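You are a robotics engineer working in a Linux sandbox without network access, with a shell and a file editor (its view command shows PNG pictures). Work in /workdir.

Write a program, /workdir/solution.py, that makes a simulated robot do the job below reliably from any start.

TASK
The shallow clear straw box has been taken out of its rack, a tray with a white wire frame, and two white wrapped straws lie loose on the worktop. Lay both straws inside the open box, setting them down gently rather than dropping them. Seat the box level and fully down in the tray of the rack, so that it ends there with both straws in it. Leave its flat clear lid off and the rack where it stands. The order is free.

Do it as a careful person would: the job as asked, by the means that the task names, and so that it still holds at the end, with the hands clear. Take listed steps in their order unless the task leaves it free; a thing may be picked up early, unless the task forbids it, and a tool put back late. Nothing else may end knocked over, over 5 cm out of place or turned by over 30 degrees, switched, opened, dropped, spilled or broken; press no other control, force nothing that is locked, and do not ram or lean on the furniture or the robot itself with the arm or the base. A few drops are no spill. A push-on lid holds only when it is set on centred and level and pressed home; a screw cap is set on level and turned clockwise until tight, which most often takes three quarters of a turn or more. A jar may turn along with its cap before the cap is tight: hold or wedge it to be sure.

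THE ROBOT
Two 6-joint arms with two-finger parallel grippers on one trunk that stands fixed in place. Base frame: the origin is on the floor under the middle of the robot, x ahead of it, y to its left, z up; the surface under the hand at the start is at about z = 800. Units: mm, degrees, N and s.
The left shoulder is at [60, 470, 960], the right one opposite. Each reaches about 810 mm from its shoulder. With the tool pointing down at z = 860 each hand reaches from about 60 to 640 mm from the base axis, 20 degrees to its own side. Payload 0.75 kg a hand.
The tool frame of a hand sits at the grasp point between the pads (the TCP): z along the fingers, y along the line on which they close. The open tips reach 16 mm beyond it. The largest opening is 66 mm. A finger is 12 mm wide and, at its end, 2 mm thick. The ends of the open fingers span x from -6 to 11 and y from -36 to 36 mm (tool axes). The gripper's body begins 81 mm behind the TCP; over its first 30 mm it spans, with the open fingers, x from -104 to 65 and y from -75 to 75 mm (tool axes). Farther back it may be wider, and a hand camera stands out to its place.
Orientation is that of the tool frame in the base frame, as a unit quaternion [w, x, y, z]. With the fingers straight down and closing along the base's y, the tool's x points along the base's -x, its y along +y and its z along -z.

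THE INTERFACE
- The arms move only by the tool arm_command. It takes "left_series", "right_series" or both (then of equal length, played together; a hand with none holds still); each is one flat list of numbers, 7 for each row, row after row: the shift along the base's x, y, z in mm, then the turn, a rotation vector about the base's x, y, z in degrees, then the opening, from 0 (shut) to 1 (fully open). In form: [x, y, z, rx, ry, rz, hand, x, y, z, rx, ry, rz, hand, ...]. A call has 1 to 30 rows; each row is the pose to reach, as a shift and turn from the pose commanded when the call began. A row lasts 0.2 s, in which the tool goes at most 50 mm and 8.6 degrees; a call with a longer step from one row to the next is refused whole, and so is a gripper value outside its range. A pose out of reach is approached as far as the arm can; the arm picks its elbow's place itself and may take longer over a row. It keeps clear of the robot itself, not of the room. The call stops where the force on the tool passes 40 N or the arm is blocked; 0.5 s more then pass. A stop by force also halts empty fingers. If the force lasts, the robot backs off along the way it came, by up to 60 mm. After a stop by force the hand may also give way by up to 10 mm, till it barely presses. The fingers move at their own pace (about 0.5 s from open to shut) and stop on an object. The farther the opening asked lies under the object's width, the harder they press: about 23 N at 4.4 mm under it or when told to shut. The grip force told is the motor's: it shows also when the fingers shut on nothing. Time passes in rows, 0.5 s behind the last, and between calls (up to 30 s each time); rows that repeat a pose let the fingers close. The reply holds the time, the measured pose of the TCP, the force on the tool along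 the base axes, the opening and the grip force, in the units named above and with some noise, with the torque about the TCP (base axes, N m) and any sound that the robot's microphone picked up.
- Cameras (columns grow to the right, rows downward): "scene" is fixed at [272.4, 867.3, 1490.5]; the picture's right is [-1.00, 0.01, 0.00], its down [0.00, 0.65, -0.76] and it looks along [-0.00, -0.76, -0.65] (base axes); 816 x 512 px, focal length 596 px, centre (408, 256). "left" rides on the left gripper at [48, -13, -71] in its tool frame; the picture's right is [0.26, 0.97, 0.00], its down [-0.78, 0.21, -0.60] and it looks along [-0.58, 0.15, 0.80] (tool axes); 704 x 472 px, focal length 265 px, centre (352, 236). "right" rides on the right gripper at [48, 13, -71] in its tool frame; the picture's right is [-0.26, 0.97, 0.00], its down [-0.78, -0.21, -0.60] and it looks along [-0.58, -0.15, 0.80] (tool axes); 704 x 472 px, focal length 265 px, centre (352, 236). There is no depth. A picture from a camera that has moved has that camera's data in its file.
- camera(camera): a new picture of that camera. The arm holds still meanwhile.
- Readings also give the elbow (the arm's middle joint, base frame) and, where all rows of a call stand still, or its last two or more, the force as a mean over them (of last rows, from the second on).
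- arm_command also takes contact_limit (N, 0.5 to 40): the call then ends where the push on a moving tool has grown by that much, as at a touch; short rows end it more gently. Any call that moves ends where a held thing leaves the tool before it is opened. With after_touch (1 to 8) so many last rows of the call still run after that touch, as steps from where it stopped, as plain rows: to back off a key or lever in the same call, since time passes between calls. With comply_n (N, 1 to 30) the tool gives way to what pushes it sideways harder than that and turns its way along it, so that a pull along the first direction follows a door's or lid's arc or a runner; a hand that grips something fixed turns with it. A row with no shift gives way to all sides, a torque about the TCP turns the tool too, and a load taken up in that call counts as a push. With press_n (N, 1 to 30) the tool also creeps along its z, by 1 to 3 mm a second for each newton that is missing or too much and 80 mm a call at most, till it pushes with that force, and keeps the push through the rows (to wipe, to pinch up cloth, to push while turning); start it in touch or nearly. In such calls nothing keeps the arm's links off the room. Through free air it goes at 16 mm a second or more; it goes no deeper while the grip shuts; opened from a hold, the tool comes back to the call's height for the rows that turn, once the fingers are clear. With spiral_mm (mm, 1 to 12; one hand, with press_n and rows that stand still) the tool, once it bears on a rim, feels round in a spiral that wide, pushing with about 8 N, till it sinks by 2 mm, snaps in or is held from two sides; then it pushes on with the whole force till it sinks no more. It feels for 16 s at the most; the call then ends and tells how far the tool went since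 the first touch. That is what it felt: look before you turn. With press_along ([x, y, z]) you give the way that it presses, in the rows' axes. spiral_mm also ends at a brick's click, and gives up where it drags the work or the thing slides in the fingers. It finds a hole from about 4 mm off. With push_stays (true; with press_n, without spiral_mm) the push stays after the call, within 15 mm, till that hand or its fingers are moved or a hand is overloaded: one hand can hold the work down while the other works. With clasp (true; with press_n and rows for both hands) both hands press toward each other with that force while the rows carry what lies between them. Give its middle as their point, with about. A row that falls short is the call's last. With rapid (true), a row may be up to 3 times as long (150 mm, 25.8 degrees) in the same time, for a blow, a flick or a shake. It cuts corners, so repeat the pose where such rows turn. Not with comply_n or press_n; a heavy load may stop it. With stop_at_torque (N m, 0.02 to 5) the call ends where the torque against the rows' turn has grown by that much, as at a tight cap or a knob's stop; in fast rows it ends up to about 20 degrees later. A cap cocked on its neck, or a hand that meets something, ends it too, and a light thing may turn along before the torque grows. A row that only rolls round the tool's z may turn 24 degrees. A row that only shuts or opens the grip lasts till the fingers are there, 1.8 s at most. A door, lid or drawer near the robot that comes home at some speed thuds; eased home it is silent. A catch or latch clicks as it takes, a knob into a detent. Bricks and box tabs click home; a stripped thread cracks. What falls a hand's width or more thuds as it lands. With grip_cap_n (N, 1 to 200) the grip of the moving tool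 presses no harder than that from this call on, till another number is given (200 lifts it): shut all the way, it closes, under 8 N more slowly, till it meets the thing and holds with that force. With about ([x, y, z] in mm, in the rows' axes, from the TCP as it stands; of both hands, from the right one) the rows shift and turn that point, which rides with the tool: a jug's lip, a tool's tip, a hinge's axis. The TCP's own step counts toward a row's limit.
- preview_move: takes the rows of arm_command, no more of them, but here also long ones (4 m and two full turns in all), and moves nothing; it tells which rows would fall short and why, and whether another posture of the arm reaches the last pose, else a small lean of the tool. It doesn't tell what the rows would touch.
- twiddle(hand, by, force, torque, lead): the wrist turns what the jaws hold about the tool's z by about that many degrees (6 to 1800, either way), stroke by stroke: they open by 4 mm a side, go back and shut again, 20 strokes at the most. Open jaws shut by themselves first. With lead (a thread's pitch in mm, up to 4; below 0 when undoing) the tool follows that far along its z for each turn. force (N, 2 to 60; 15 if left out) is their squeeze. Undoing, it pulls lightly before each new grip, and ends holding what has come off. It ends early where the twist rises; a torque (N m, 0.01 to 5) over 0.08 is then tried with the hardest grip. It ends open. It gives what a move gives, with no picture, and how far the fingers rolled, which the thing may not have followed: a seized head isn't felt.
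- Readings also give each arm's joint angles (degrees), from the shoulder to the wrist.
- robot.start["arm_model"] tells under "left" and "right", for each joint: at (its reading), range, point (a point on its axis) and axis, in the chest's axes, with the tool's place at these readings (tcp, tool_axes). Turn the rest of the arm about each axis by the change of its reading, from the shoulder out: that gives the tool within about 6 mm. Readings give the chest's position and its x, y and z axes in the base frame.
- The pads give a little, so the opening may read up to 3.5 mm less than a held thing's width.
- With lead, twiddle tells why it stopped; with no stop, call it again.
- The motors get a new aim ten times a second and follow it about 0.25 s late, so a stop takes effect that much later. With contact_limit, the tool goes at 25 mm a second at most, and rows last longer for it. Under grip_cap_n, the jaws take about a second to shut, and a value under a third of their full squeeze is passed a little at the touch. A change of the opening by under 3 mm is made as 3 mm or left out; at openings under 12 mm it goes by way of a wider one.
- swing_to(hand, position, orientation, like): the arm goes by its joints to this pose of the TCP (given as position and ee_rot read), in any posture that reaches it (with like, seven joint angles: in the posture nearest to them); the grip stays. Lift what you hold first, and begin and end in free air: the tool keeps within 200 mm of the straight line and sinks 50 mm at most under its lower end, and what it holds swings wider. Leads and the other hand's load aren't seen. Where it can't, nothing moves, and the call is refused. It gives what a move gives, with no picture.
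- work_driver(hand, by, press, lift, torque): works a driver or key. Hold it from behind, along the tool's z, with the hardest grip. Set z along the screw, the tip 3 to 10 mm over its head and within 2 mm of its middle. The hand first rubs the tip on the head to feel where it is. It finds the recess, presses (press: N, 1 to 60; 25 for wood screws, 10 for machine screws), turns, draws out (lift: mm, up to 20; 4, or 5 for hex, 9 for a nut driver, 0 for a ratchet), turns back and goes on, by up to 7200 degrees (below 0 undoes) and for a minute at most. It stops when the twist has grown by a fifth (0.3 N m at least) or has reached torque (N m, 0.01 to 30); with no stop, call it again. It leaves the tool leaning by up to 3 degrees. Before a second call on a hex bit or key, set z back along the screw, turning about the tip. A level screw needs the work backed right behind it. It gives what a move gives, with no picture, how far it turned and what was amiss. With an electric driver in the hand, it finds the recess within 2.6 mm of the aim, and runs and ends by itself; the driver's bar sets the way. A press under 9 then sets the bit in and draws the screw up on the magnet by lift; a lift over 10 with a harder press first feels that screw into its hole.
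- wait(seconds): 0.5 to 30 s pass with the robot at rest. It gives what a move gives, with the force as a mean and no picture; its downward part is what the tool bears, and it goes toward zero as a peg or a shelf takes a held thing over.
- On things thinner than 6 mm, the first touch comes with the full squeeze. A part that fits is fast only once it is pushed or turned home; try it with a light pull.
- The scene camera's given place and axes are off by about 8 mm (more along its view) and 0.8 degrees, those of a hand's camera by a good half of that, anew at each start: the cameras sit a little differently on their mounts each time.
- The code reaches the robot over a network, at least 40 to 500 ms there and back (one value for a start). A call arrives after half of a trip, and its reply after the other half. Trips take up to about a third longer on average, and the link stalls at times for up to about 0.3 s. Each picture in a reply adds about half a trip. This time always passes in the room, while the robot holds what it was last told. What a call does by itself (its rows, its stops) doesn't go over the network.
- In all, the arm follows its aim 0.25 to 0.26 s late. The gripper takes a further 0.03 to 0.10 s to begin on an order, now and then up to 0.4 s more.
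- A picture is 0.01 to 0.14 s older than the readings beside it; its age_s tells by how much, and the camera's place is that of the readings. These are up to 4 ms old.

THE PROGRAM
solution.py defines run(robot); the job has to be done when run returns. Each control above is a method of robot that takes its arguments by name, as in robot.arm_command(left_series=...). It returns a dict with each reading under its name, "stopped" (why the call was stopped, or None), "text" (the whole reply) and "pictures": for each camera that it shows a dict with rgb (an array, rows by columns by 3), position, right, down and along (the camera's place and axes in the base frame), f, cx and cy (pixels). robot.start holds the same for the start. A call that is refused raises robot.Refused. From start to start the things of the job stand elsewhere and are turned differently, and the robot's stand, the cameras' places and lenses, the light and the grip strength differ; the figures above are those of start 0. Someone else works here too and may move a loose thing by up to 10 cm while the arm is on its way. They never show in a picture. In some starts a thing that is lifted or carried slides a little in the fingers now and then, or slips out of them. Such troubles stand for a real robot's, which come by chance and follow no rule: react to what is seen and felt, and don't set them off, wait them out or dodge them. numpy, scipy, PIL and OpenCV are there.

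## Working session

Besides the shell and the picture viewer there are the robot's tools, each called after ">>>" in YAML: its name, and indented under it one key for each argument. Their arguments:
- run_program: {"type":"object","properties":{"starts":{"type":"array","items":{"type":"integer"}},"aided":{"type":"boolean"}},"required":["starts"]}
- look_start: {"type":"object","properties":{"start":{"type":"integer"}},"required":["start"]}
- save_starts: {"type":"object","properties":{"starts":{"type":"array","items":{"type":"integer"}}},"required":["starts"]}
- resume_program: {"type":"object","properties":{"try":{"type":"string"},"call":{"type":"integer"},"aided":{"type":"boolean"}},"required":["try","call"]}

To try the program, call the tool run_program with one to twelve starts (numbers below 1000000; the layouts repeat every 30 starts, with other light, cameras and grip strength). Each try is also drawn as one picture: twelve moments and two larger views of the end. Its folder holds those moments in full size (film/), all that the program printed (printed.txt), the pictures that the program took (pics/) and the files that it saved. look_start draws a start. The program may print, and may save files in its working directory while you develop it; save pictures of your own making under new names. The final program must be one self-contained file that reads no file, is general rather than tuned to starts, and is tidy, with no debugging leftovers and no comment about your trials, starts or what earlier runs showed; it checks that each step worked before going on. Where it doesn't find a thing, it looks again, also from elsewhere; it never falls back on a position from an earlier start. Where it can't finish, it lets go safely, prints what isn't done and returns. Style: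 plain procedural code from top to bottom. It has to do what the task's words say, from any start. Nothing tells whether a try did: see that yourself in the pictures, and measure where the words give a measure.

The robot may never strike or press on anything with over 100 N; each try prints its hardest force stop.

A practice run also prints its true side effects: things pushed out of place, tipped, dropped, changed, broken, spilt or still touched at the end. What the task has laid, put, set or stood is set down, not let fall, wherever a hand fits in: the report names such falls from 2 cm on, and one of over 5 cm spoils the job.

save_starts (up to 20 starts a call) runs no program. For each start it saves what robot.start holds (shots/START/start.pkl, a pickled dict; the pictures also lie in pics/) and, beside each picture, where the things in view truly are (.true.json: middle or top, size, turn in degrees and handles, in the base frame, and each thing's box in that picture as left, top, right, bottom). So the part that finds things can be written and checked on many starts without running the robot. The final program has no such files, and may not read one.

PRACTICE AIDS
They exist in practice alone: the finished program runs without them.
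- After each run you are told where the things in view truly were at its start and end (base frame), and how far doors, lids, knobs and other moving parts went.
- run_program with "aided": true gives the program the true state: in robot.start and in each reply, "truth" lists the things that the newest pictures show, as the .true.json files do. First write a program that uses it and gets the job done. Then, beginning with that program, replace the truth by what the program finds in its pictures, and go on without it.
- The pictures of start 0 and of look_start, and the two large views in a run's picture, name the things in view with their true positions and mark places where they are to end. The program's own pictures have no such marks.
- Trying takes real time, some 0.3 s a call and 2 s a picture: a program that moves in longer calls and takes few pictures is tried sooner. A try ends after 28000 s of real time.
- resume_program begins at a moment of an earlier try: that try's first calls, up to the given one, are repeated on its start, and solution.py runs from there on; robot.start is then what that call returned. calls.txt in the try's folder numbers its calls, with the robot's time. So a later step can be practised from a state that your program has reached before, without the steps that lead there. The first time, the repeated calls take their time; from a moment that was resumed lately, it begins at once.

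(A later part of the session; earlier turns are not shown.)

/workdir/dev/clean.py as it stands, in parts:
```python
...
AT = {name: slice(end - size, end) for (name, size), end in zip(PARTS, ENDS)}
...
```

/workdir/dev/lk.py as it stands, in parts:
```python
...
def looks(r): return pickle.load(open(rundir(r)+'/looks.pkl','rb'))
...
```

View /workdir/dev/v.png

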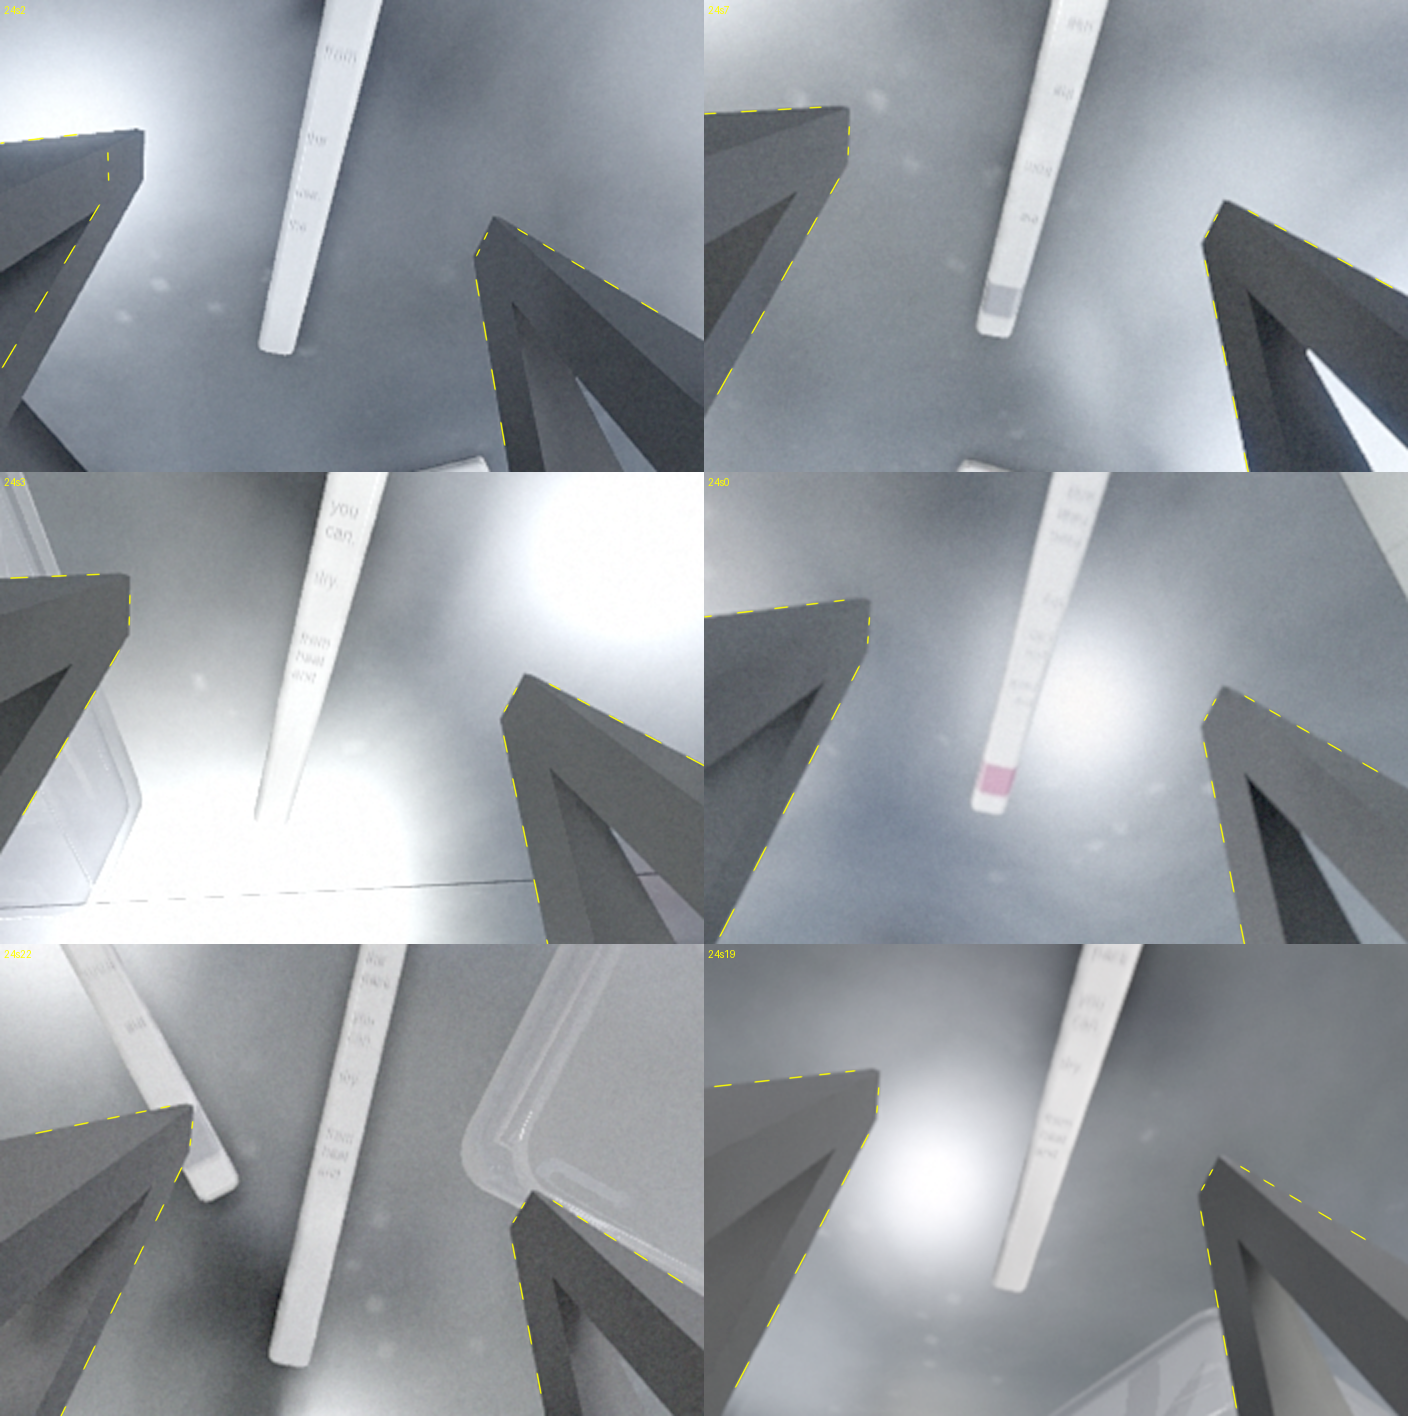

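```bash
cd /workdir && export OMP_NUM_THREADS=1 OPENBLAS_NUM_THREADS=1 && python - <<'EOF'
import sys; sys.path.insert(0,'/workdir/dev')
from lk import *
for r in ('24s7','24s19','24s22','24s0'):
  LL=looks(r)
  for i in (0,1,3,6,len(LL)-1):
    x=LL[i]['after']['x'];print(r,i,'scene',x[AT['scene']],'L',x[AT['left']][:9],'R',x[AT['right']][:9])
EOF
python dev/lk.py 24s7:0 24s19:0; head -40 runs/024_start19/trace.txt | cut -c1-170
```

```text
24s7 0 scene [-10.8   4.9 -10.5   0.    0.1   0.1] L [ 0.2  0.1  0.1 -0.8  0.7  1.6 -1.2  6.4  0.2] R [ 4.1  0.1 -0.3 -8.7 -0.5  3.8  2.5 -7.9 -0.7]
24s7 1 scene [-11.4   2.1  -7.3  -0.1   0.    0.1] L [ 2.7 -0.2 -0.  -1.7  2.   3.8 -1.2  0.4 -2.8] R [ 4.1 -0.  -0.4 -8.7 -0.4  3.7 -0.2 -9.5 -1.2]
24s7 3 scene [-14.6   4.4  -6.8  -0.1   0.4   0.3] L [ 1.9 -0.2  0.1 -1.6  2.2  3.1  1.8  3.5 -1.9] R [  5.2  -0.3  -0.8  -8.6   0.3   4.4   5.4 -13.6  -4.7]
24s7 6 scene [-14.7   5.1  -7.   -0.1   0.3   0.4] L [-0.6  0.3  0.   1.1  1.3  2.4  0.5 -0.7  1.2] R [  5.3  -0.3  -0.7  -8.6   0.3   4.5   6.  -14.7  -4.7]
24s7 29 scene [-12.    1.8  -7.   -0.2   0.4   0.2] L [ 0.3 -0.1  0.7 -1.8  2.   1.  10.5 -9.6  0.5] R [ 3.6 -0.1 -0.8 -8.5  0.1  2.8  0.3 -9.3 -3.8]
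24s19 0 scene [-2.6  3.6  3.8 -0.9 -0.4  1. ] L [-0.4  0.2  0.1 -0.9  1.2  1.1  6.6  3.5  0.2] R [-0.8  0.1 -0.4  2.5 -1.7 -1.2 -3.7 -7.4  0.2]
24s19 1 scene [-2.8  4.4  2.9 -0.8 -0.3  1. ] L [-0.6 -0.2  0.2 -0.1  1.2  0.9  5.9  1.6  2.1] R [-0.9  0.1 -0.4  2.5 -1.6 -1.2 -4.1 -6.1  0.3]
24s19 3 scene [-2.6  4.1  3.5 -0.8 -0.3  1. ] L [-0.4  0.1 -0.  -0.   1.3  1.2  4.9  0.7  2. ] R [-1.   0.1 -0.4  2.5 -1.7 -1.2 -4.5 -5.5  0.2]
24s19 6 scene [-2.9  5.5  3.2 -0.9 -0.2  1.1] L [-0.3 -0.1  0.  -0.1  1.3  1.1  4.6  1.3 -0.1] R [-1.1  0.1 -0.3  2.8 -1.6 -1.4 -4.4 -6.2  0.1]
24s19 37 scene [-1.6  0.5  1.1 -0.9 -0.4  0.7] L [ 0.2 -0.   0.  -0.2  1.1  1.4  3.4 -1.5  0.1] R [ 0.2  0.2 -0.7  2.2 -2.1 -0.2 -4.4 -7.7 -0.8]
24s22 0 scene [-12.2 -11.5   1.    0.1   0.5  -1.3] L [ 1.3  0.2 -0.3 -1.9 -0.1 -1.  -6.8  4.2  0.3] R [ 0.9  0.2 -0.1 -2.9 -0.6  2.4  0.3  1.8  0.9]
24s22 1 scene [-13.9 -15.8   3.2  -0.1   0.5  -1.4] L [ 0.9 -0.1  0.2 -2.6 -0.3 -1.7  2.1  3.9  0.9] R [ 1.1  0.2 -0.2 -3.1 -0.7  2.5  1.6 -0.9  1.1]
24s22 3 scene [-14.3 -16.7   2.7  -0.1   0.5  -1.5] L [ 0.9  0.  -0.3 -2.3  0.3 -1.5  0.4  3.4 -1.3] R [ 1.2  0.2 -0.1 -3.1 -0.8  2.6  2.  -1.1  0.8]
24s22 6 scene [-14.3 -17.3   2.6  -0.    0.4  -1.6] L [ 0.9 -0.  -0.8 -2.3  0.7 -1.6 -0.4  4.3 -4. ] R [ 1.3  0.3 -0.2 -3.1 -0.7  2.6  2.8 -1.5  1. ]
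24s22 39 scene [-18.4 -12.2   0.5  -0.2   0.7  -1.3] L [ 1.2  0.4 -1.1 -2.1  0.7 -1.3 -3.6  3.1 -2.7] R [ 1.4  1.  -1.3 -3.1  0.1  3.1  3.8 -0.6 -1.1]
24s0 0 scene [  1.7  -3.8 -17.2   0.7  -0.1  -0.3] L [ 0.5 -0.5  0.1 -0.8 -2.5  0.  -4.   1.3 -1.6] R [ 0.   0.1  0.1  0.3  0.2  0.8  1.3  0.5 -0.1]
24s0 1 scene [  1.5  -3.7 -17.7   0.7  -0.1  -0.3] L [-0.2 -0.3  0.2 -0.6 -2.8 -0.7 -4.2  3.4 -1.1] R [ 0.1  0.1  0.1  0.3  0.1  0.8  2.1  0.3 -0. ]
24s0 3 scene [  0.9  -3.8 -18.2   0.7  -0.1  -0.3] L [-0.1 -0.4  0.4 -0.6 -3.1 -0.8 -5.1  3.4 -0.5] R [0.1 0.1 0.1 0.3 0.1 0.8 2.3 0.3 0.1]
24s0 6 scene [  1.3  -3.7 -18.7   0.6  -0.1  -0.3] L [-0.2 -0.2  0.4 -0.6 -3.2 -0.6 -4.7  3.9  0.4] R [0.1 0.1 0.1 0.4 0.2 0.8 2.7 0.4 0.3]
24s0 28 scene [  0.8  -4.5 -18.1   0.4  -0.   -0.3] L [-0.4 -0.1  0.6 -0.6 -3.4 -0.9 -5.   3.8  1.3] R [-0.3 -0.6  0.9  0.3  0.4  0.4  4.5  6.  -2.7]
#1 move l [ 285.5  196.9 1071.2   -0.1    0.3    0.6] err [ 0.2 -0.6 -1.1  0.   0.2  0.2]  F [1.9, -1.2, -0.5] op 65.9 0.0 t 2.9
#2 move r [ 319.1 -103.5 1069.8    0.1    0.5   -0.6] err [ 1.   1.5 -1.6 -0.   0.3 -0.2]  F [7.7, 10.6, 6.7] op 65.9 0.0 t 5.9
#3 move l [ 230.  400. 1090.  -55.  -15.    0.] err [-0.2  0.6  3.7  0.1 -0.2 -1.3]  F [4.3, -1.9, 4.5] op 65.9 0.0 t 9.8
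#4 move r [ 230. -400. 1090.   55.  -15.    0.] err [-0.4 -1.5  6.4 -0.2 -0.2  1.2]  F [5.6, 3.3, 5.2] op 65.9 0.0 t 14.6
#7 LOOK 0 ['scene', 'left', 'right'] hunt ['rack', 'box', 'first straw', 'second straw'] 17.3s
     rack   s-r [ 309.6 -220.7  800.   153.4   -0.4    0.2]  287 279 106 28 3 -12 287 284 134 ERR [-0.3 -2.7 -0.   0.4  0. ]
     box    slr [321.5   4.5 799.7  87.7  -0.2  -0.8]  119 48 57 -1 10 0 ERR [-2.7 -2.6 -0.3  0.7  0. ]
     first  slr [448.5 149.6 800.4 111.2  -0.   -0. ]  82 82 85 83 82 82 47 ERR [-0.5 -2.4  0.4  0.2  0. ]
     second sl- [334.7 334.8 799.9 160.6  -0.    0.1]  84 83 83 84 83 83 ERR [-1.3 -2.2 -0.1  0.6  0. ]
CHOOSE first straw ('1.9', 'left', array([ 0. ,  3. , 15.7, 90. , -0. ,  0. ]), array([322.1,  18.4, 803.8, 107.7,   0.1,  -0.8])) 1.1s
#8 move l [ 476.4  136.2  946.  -158.8    0.    -0. ] err [-6.8 -7.9 -1.7 -0.3  0.4 -1.8]  F [-12.7, 12.1, -5.2] op 65.9 0.1 t 40.0
#10 LOOK 1 ['left', 'scene'] hunt ['first straw'] 1.2s
     rack   sl- [ 309.1 -219.6  800.1  153.3   -0.5    0.2]  t238/1.0 ERR [-0.9 -1.6  0.1  0.3  0. ]
     box    sl- [321.8   5.7 799.7  87.4  -0.4  -0.8]  t125/0.8 ERR [-2.5 -1.4 -0.3  0.4  0. ]
     first  sl- [448.7 151.  800.1 111.3  -0.   -0. ]  t78/1.0 60 60 42 70 70 70 ERR [-0.3 -1.   0.1  0.3  0. ]
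     second s-- [335.4 336.4 799.9 160.4  -0.1   0.1]  t54/1.0 ERR [-0.6 -0.6 -0.1  0.4  0. ]
#11 move l [ 445.9  149.9  860.8 -158.7    0.    -0. ] err [-5.2  3.7 -3.2 -0.  -0.3 -0.2]  F [-7.1, 5.1, -3.1] op 65.9 0.1 t 45.0
#13 LOOK 2 ['left', 'scene'] hunt ['first straw'] 1.1s
     rack   s-- [ 308.9 -219.8  800.   153.4   -0.5    0.2]  t209/1.0 ERR [-1.1 -1.8  0.   0.4  0. ]
     box    sl- [321.2   5.3 799.7  87.6  -0.2  -0.9]  t101/0.8 ERR [-3.1 -1.7 -0.3  0.6  0. ]
     first  sl- [447.9 150.6 800.  111.3  -0.    0.2]  t48/0.7 39 38 38 39 39 34 ERR [-1.1 -1.4 -0.   0.3  0. ]
     second s-- [334.8 336.1 800.  160.5  -0.1   0.1]  t34/0.7 ERR [-1.1 -0.9  0.   0.5  0. ]
#14 fingers l 30 -> 30.0 0.1 [ 442.1  154.2  857.5 -159.    -0.4   -0.3]
#15 move l [ 445.2  149.5  842.7 -158.7   -0.2   -0. ] err [ 0.6 -0.1  1.9  0.2  0.1  0.4]  F [-3.4, 1.8, -1.3] op 30.0 0.0 t 50.8
#16 move l [ 445.2  149.5  842.7 -158.7   -0.2   -0. ] err [ 0.3  0.1  0.8 -0.2 -0.   0.1]  F [-6.1, 5.5, -2.2] op 30.0 0.0 t 52.8
#17 move l [ 445.2  149.5  823.8 -158.7   -0.2   -0. ] err [ 1.   0.  -0.1 -0.1  0.1  0.1]  F [2.0, -1.6, 0.0] op 30.0 0.2 t 55.0
#18 move l [ 445.2  149.5  815.7 -158.7   -0.2   -0. ] err [-0.3  0.4  2.7  0.3  0.2  0.1] touch F [-0.4, 0.6, 1.5] op 30.0 0.6 t 57.5
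#19 move l [ 445.2  149.5  813.  -158.7   -0.2   -0. ] err [-0.2  0.3  5.4  0.2  0.2  0.1] touch F [-1.5, 2.3, 4.5] op 30.4 1.3 t 59.8
#21 fingers l 18.1 -> 18.3 0.1 [ 444.8  149.9  818.4 -158.3    0.     0.1]
   jaws [10.61, 10.9] 11.1 2.6 1.2s
#22 pinch 10.90 -> 11.1 2.6 [ 444.3  149.4  818.6 -158.3    0.     0.1]
#23 move l [ 444.3  149.4  838.6 -158.3    0.     0.1] err [-0.7 -0.7 -3.8  0.  -0.2 -0.3]  F [8.5, -6.8, 0.1] op 11.1 2.9 t 65.9
#24 move l [ 317.8   18.1  866.3 -162.4    1.1    0.3] err [-1.2  0.3  1.4  0.  -0.3  0.3]  F [-4.6, 6.2, -2.8] op 11.1 2.6 t 70.5
#26 LOOK 3 ['left', 'scene'] hunt ['box'] 1.4s
     rack   s-- [ 309.1 -219.   800.   153.3   -0.5    0.2]  t212/1.0 ERR [-0.9 -1.  -0.   0.3  0. ]
     box    sl- [321.7   6.  799.8  87.5  -0.1  -0.9]  t49/0.7 44 42 42 35 43 41 ERR [-2.7 -1.  -0.2  0.5  0. ]
     first  s-- [320.6  18.1 850.  107.9   0.4   1.1] left t12/0.4 ERR [-2.4 -0.9 -0.  -0.1  1. ]
     second s-- [335.6 336.5 800.  160.4  -0.2   0.1]  t50/1.0 ERR [-0.4 -0.5  0.   0.4  0. ]
#27 move l [ 318.9   18.8  864.1 -162.8    2.8    0.4] err [ 1.7 -0.4 -0.3  0.  -0.   0.1]  F [-0.2, 2.8, -3.3] op 11.1 3.1 t 74.9
#28 move l [ 318.9   18.8  830.1 -162.8    2.8    0.4] err [-1.  -0.7  1.9  0.1  0.2  0.1]  F [-1.4, 3.4, -2.9] op 11.1 2.9 t 77.5
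```

View /workdir/dev/v.png

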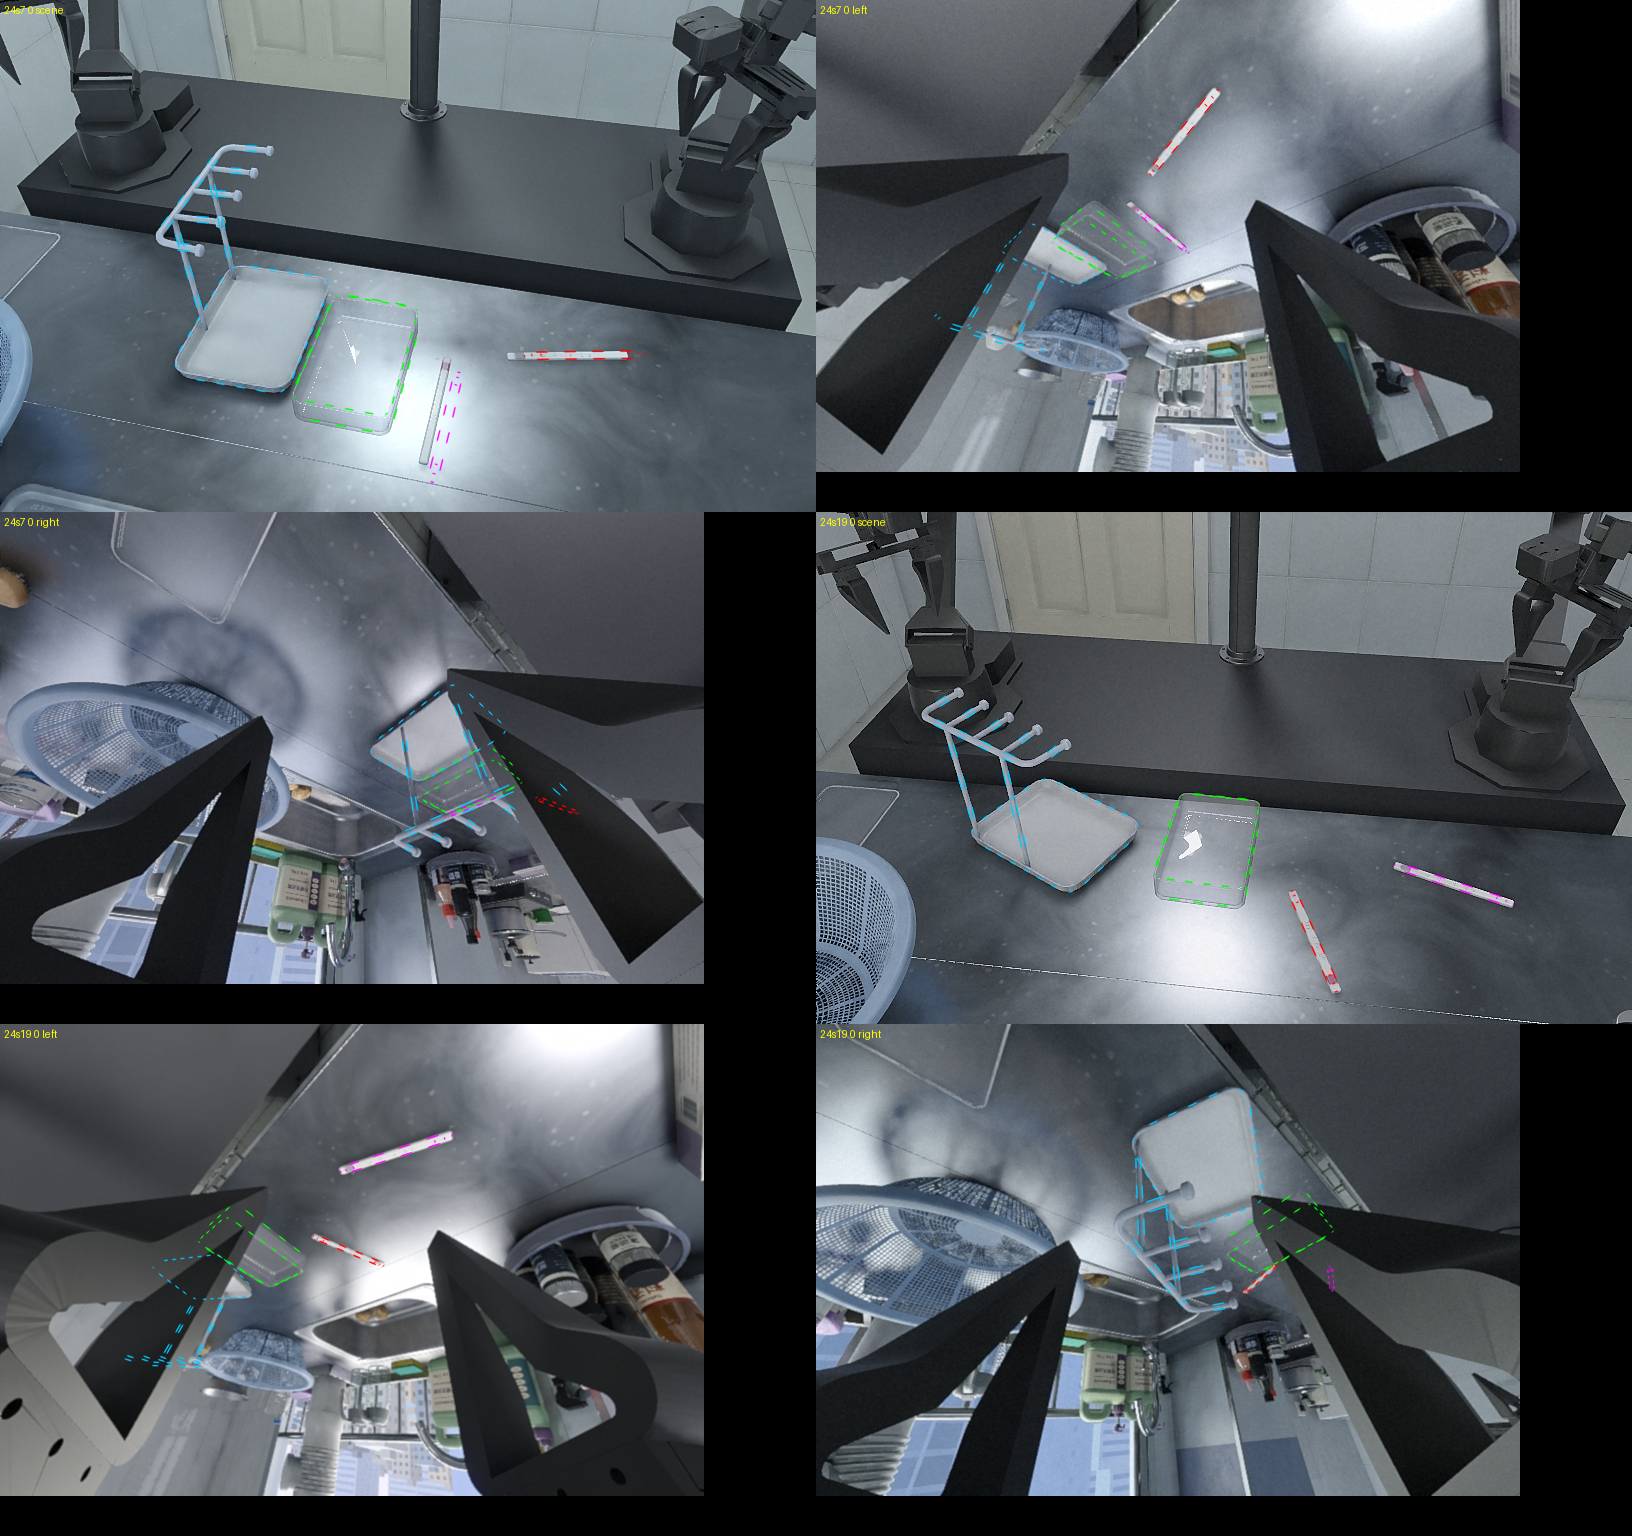

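```bash
cd /workdir && wc -l src/*.py && cat src/a_head.py
```

```text
  240 src/a_head.py
  353 src/b_vision.py
  215 src/c_plan.py
  119 src/d_move.py
  219 src/e_job.py
 1146 total
"""Lay two straws in the clear box and seat the box in the tray of its rack.

One Kalman filter holds the errors of the cameras and the arms together with the poses of the things.
Edge models of the things, fitted to the pictures, keep it up to date, and each move is planned from it.
Units are mm, degrees and N. A pose is (x, y, z, yaw, pitch, roll). A hand's frame is the tool frame
turned over, so that its z points up when the fingers point down; a thing's frame lies under its middle.
"""
from types import SimpleNamespace

import cv2
import numpy as np
from numpy.linalg import inv, norm
from scipy import ndimage
from scipy.spatial.transform import Rotation

HANDS = ("left", "right")
STRAWS = ("first straw", "second straw")
THINGS = ("rack", "box") + STRAWS

TABLE = 800.0
WORKTOP = np.array([[225.0, -400.0], [570.0, 500.0]])   # the free strip between the front edge and the sink
TRAY_FLOOR, BOX_FLOOR = 4.0, 4.0
OPEN = 66.0
TIP = 15.7                                              # reach of the fingertips beyond the TCP

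SHOULDER = {"left": np.array([60.0, 470.0, 960.0]), "right": np.array([60.0, -470.0, 960.0])}
UPPER_ARM, FOREARM, HAND = 305.9, 300.0, 199.7

# The rack's wires: two posts, the top bar and five pegs, which point to the open side (x).
WIRES = ([((-69, y, 4), (-69, y, 200)) for y in (-15, 85)] + [((-69, -65, 201), (-69, 137, 201))]
         + [((-69, y, 201), (0, y, 202)) for y in (-65, -15, 36, 85, 137)])

# Half width, half length and height of the outline by which a thing is sought.
OUTLINE = {"rack": (77.5, 100.5, 18.0), "box": (58.6, 87.7, 39.1), "straw": (5.6, 78.8, 4.2)}

# Where each part of the filter's state lies. An arm has six joint offsets and a shift of its base;
# its wobble is what these don't explain at the present posture.
PARTS = [("scene", 6)] + [(name, 6) for name in THINGS]
PARTS += [(f"{hand} {part}", size) for hand in HANDS
          for part, size in (("joints", 6), ("base", 3), ("wobble", 6), ("mount", 6))]
ENDS = np.cumsum([size for _, size in PARTS])
AT = {name: slice(end - size, end) for (name, size), end in zip(PARTS, ENDS)}
AT.update({hand: slice(AT[f"{hand} joints"].start, AT[f"{hand} wobble"].stop) for hand in HANDS})
WOBBLE = np.array([1.0, 1.0, 1.0, 0.15, 0.2, 0.2])


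class Setback(Exception):
    """A step did not work out."""


# ---------------------------------------------------------------- geometry

def frame(pose):
    """The 4 x 4 transforms of poses."""
    pose = np.asarray(pose, float)
    angles = np.radians(np.moveaxis(pose[..., 3:], -1, 0))
    (ca, cb, cc), (sa, sb, sc) = np.cos(angles), np.sin(angles)
    T = np.zeros(pose.shape[:-1] + (4, 4))
    T[..., 0, 0], T[..., 0, 1], T[..., 0, 2] = ca * cb, ca * sb * sc - sa * cc, ca * sb * cc + sa * sc
    T[..., 1, 0], T[..., 1, 1], T[..., 1, 2] = sa * cb, sa * sb * sc + ca * cc, sa * sb * cc - ca * sc
    T[..., 2, 0], T[..., 2, 1], T[..., 2, 2] = -sb, cb * sc, cb * cc
    T[..., :3, 3], T[..., 3, 3] = pose[..., :3], 1
    return T


def pose_of(T):
    """The poses of transforms."""
    angles = [np.arctan2(T[..., 1, 0], T[..., 0, 0]), -np.arcsin(np.clip(T[..., 2, 0], -1, 1)),
              np.arctan2(T[..., 2, 1], T[..., 2, 2])]
    return np.concatenate([T[..., :3, 3], np.degrees(np.stack(angles, -1))], -1)


def poses(*columns):
    """Poses from six columns, each a number or an array."""
    return np.stack(np.broadcast_arrays(*columns), -1).astype(float)


def carry(T, points):
    """Points (n x 3) carried by transforms."""
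    return points @ np.swapaxes(T[..., :3, :3], -1, -2) + T[..., None, :3, 3]


def wrap(angle, period=360):
    return (angle + period / 2) % period - period / 2


def corners(low, high):
    return np.array([[x, y, z] for x in (low[0], high[0]) for y in (low[1], high[1]) for z in (low[2], high[2])], float)


def kind(name):
    return name.split()[-1]


FLIP = frame([0, 0, 0, 0, 180, 0])


def links(hand, q):
    """The frames of upper arm, forearm and hand at the joint angles q."""
    q = np.moveaxis(q, -1, 0)
    upper = frame(poses(*SHOULDER[hand], q[0], q[1], 0))
    fore = upper @ frame(poses(0, 0, UPPER_ARM, 0, q[2], 0))
    return upper, fore, fore @ frame(poses(0, 0, FOREARM, q[3], q[4], 0)) @ frame(poses(0, 0, HAND, q[5], 180, 0))


def joints(hand, T):
    """The joint angles, elbow up, that bring a hand to T. The arm is straight where T is out of reach."""
    x, y, z = np.moveaxis(T[..., :3, 3] + HAND * T[..., :3, 2] - SHOULDER[hand], -1, 0)
    span = np.sqrt(x * x + y * y + z * z)
    rise = np.arccos(np.clip((UPPER_ARM**2 + span**2 - FOREARM**2) / (2 * UPPER_ARM * span), -1, 1))
    bend = np.arccos(np.clip((span**2 - UPPER_ARM**2 - FOREARM**2) / (2 * UPPER_ARM * FOREARM), -1, 1))
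    waist, lift, elbow = np.degrees([np.arctan2(y, x), np.arctan2(np.hypot(x, y), z) - rise, bend])
    M = np.swapaxes(frame(poses(0, 0, 0, waist, lift + elbow, 0)), -1, -2) @ T @ FLIP
    wrist = np.degrees([np.arctan2(M[..., 1, 2], M[..., 0, 2]), np.arccos(np.clip(M[..., 2, 2], -1, 1)),
                        np.arctan2(M[..., 2, 1], -M[..., 2, 0])])
    return poses(waist, lift, elbow, *wrist)


def arm_shapes(opening):
    """An arm as rounded boxes: the link (upper arm, forearm, hand), two corners and a radius. The fingertips come last."""
    half = opening / 2
    return [(0, (0, 0, 0), (0, 0, UPPER_ARM), 35), (1, (0, 0, 0), (0, 0, FOREARM), 30),
            (2, (0, 0, 130), (0, 0, 195), 37), (2, (-23, -66, 90), (23, 66, 98), 10),
            (2, (20, -15, 100), (100, 15, 135), 10), (2, (-56, -18, 70), (-30, 18, 85), 10),
            (2, (-16, half + 8, 32), (18, half + 24, 80), 6), (2, (-16, -half - 24, 32), (18, -half - 8, 80), 6),
            (2, (-12, half, -TIP), (8, half + 7, 25), 0), (2, (-12, -half - 7, -TIP), (8, -half, 25), 0)]


# ---------------------------------------------------------------- the belief

def read_frame(reply, hand):
    """A hand's frame as the motors read it."""
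    w, x, y, z = reply[f"{hand}_ee_rot"]
    T = np.eye(4)
    T[:3, :3], T[:3, 3] = Rotation.from_quat([x, y, z, w]).as_matrix(), reply[f"{hand}_position"]
    return T @ FLIP


def given_frame(picture):
    """A camera's frame as its picture gives it."""
    T = np.eye(4)
    T[:3, :3] = Rotation.from_matrix(np.stack([picture[k] for k in ("right", "down", "along")], 1)).as_matrix()
    T[:3, 3] = picture["position"]
    return T


def hand_frame(x, hand, q):
    """Where a hand truly is under the state x, when its joints read q."""
    T = links(hand, q + x[..., AT[f"{hand} joints"]])[2] @ frame(x[..., AT[f"{hand} wobble"]])
    T[..., :3, 3] += x[..., AT[f"{hand} base"]]
    return T


def joints_for(s, hand, pose):
    """What the joints have to read for a hand to be truly at these poses."""
    T = frame(pose) @ inv(frame(s.x[AT[f"{hand} wobble"]]))
    T[..., :3, 3] -= s.x[AT[f"{hand} base"]]
    return joints(hand, T) - s.x[AT[f"{hand} joints"]]


def place(s, name, x=None):
    """The frame of a hand or a thing. The state of a held thing is its pose in the hand."""
    x = s.x if x is None else x
    if name in HANDS:
        return hand_frame(x, name, s.q[name])
    T = frame(x[..., AT[name]])
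    return place(s, s.held[name], x) @ T if name in s.held else T


def camera_frame(s, camera, x):
    if camera == "scene":
        return s.mount[camera] @ frame(x[..., AT["scene"]])
    return place(s, camera, x) @ s.mount[camera] @ frame(x[..., AT[f"{camera} mount"]])


def slopes(function, x):
    """The Jacobian of a function of the state."""
    return (function(x + 1e-3 * np.eye(len(x))) - function(x)).T / 1e-3


def observe(s, misfit, sigma):
    """Take in the knowledge that a function of the state is zero, within sigma."""
    H = slopes(misfit, s.x)
    gain = s.P @ H.T @ inv(H @ s.P @ H.T + np.diag(np.square(sigma)))
    s.x, s.P = s.x - gain @ misfit(s.x), s.P - gain @ H @ s.P


def reset(x, P, part, value, sigma):
    """A copy of a state and its covariance with one part begun anew."""
    x, P = x.copy(), P.copy()
    x[AT[part]] = value
    P[AT[part]], P[:, AT[part]] = 0, 0
    P[AT[part], AT[part]] = np.diag(np.square(sigma))
    return x, P


def doubt(s, part, sigma):
    s.P[AT[part], AT[part]] += np.diag(np.square(sigma))


def hold(s, name, holder):
    """From now on the thing rides with this hand or with the box; with None it lies by itself."""
    def relative(x):
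        return (inv(place(s, holder, x)) if holder else np.eye(4)) @ place(s, name, x)

    pose = pose_of(relative(s.x))
    change = np.eye(len(s.x))
    change[AT[name]] = slopes(lambda x: wrap(pose_of(relative(x)) - pose), s.x)
    s.x[AT[name]], s.P = pose, change @ s.P @ change.T + 1e-6 * np.eye(len(s.x))
    s.held.pop(name, None)
    if holder:
        s.held[name] = holder


def within(s, name, outer):
    """A thing's pose in the frame of another."""
    return pose_of(inv(place(s, outer)) @ place(s, name))


def first_belief(robot):
    """All that is known before any picture is looked at."""
    start = robot.start
    s = SimpleNamespace(robot=robot, reply=start, x=np.zeros(ENDS[-1]), P=np.eye(ENDS[-1]), held={}, known=set(),
                        handled=set(), origin=None, stopovers=0, q={}, command={}, sag={}, opening={}, random=np.random.default_rng(0),
                        mount={"scene": given_frame(start["pictures"]["scene"])})
    doubt(s, "scene", [7, 7, 10, 0, 0, 0])
    s.P[3:6, 3:6] *= 0.5**2
    for hand in HANDS:
        T = read_frame(start, hand)
        s.q[hand] = s.command[hand] = joints(hand, T)
        s.sag[hand], s.opening[hand] = np.zeros(6), OPEN
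        s.mount[hand] = inv(T) @ given_frame(start["pictures"][hand])
        for part, sigma in (("joints", [1.5, 0.7, 0.7, 4, 2, 4]), ("base", [6, 6, 3]), ("wobble", WOBBLE),
                            ("mount", [4, 4, 4, 0.3, 0.3, 0.3])):
            s.x, s.P = reset(s.x, s.P, f"{hand} {part}", 0, sigma)
        observe(s, lambda x: place(s, hand, x)[..., :3, 3] - T[:3, 3], [4, 4, 2])
    s.first_P = s.P.copy()
    return s
```

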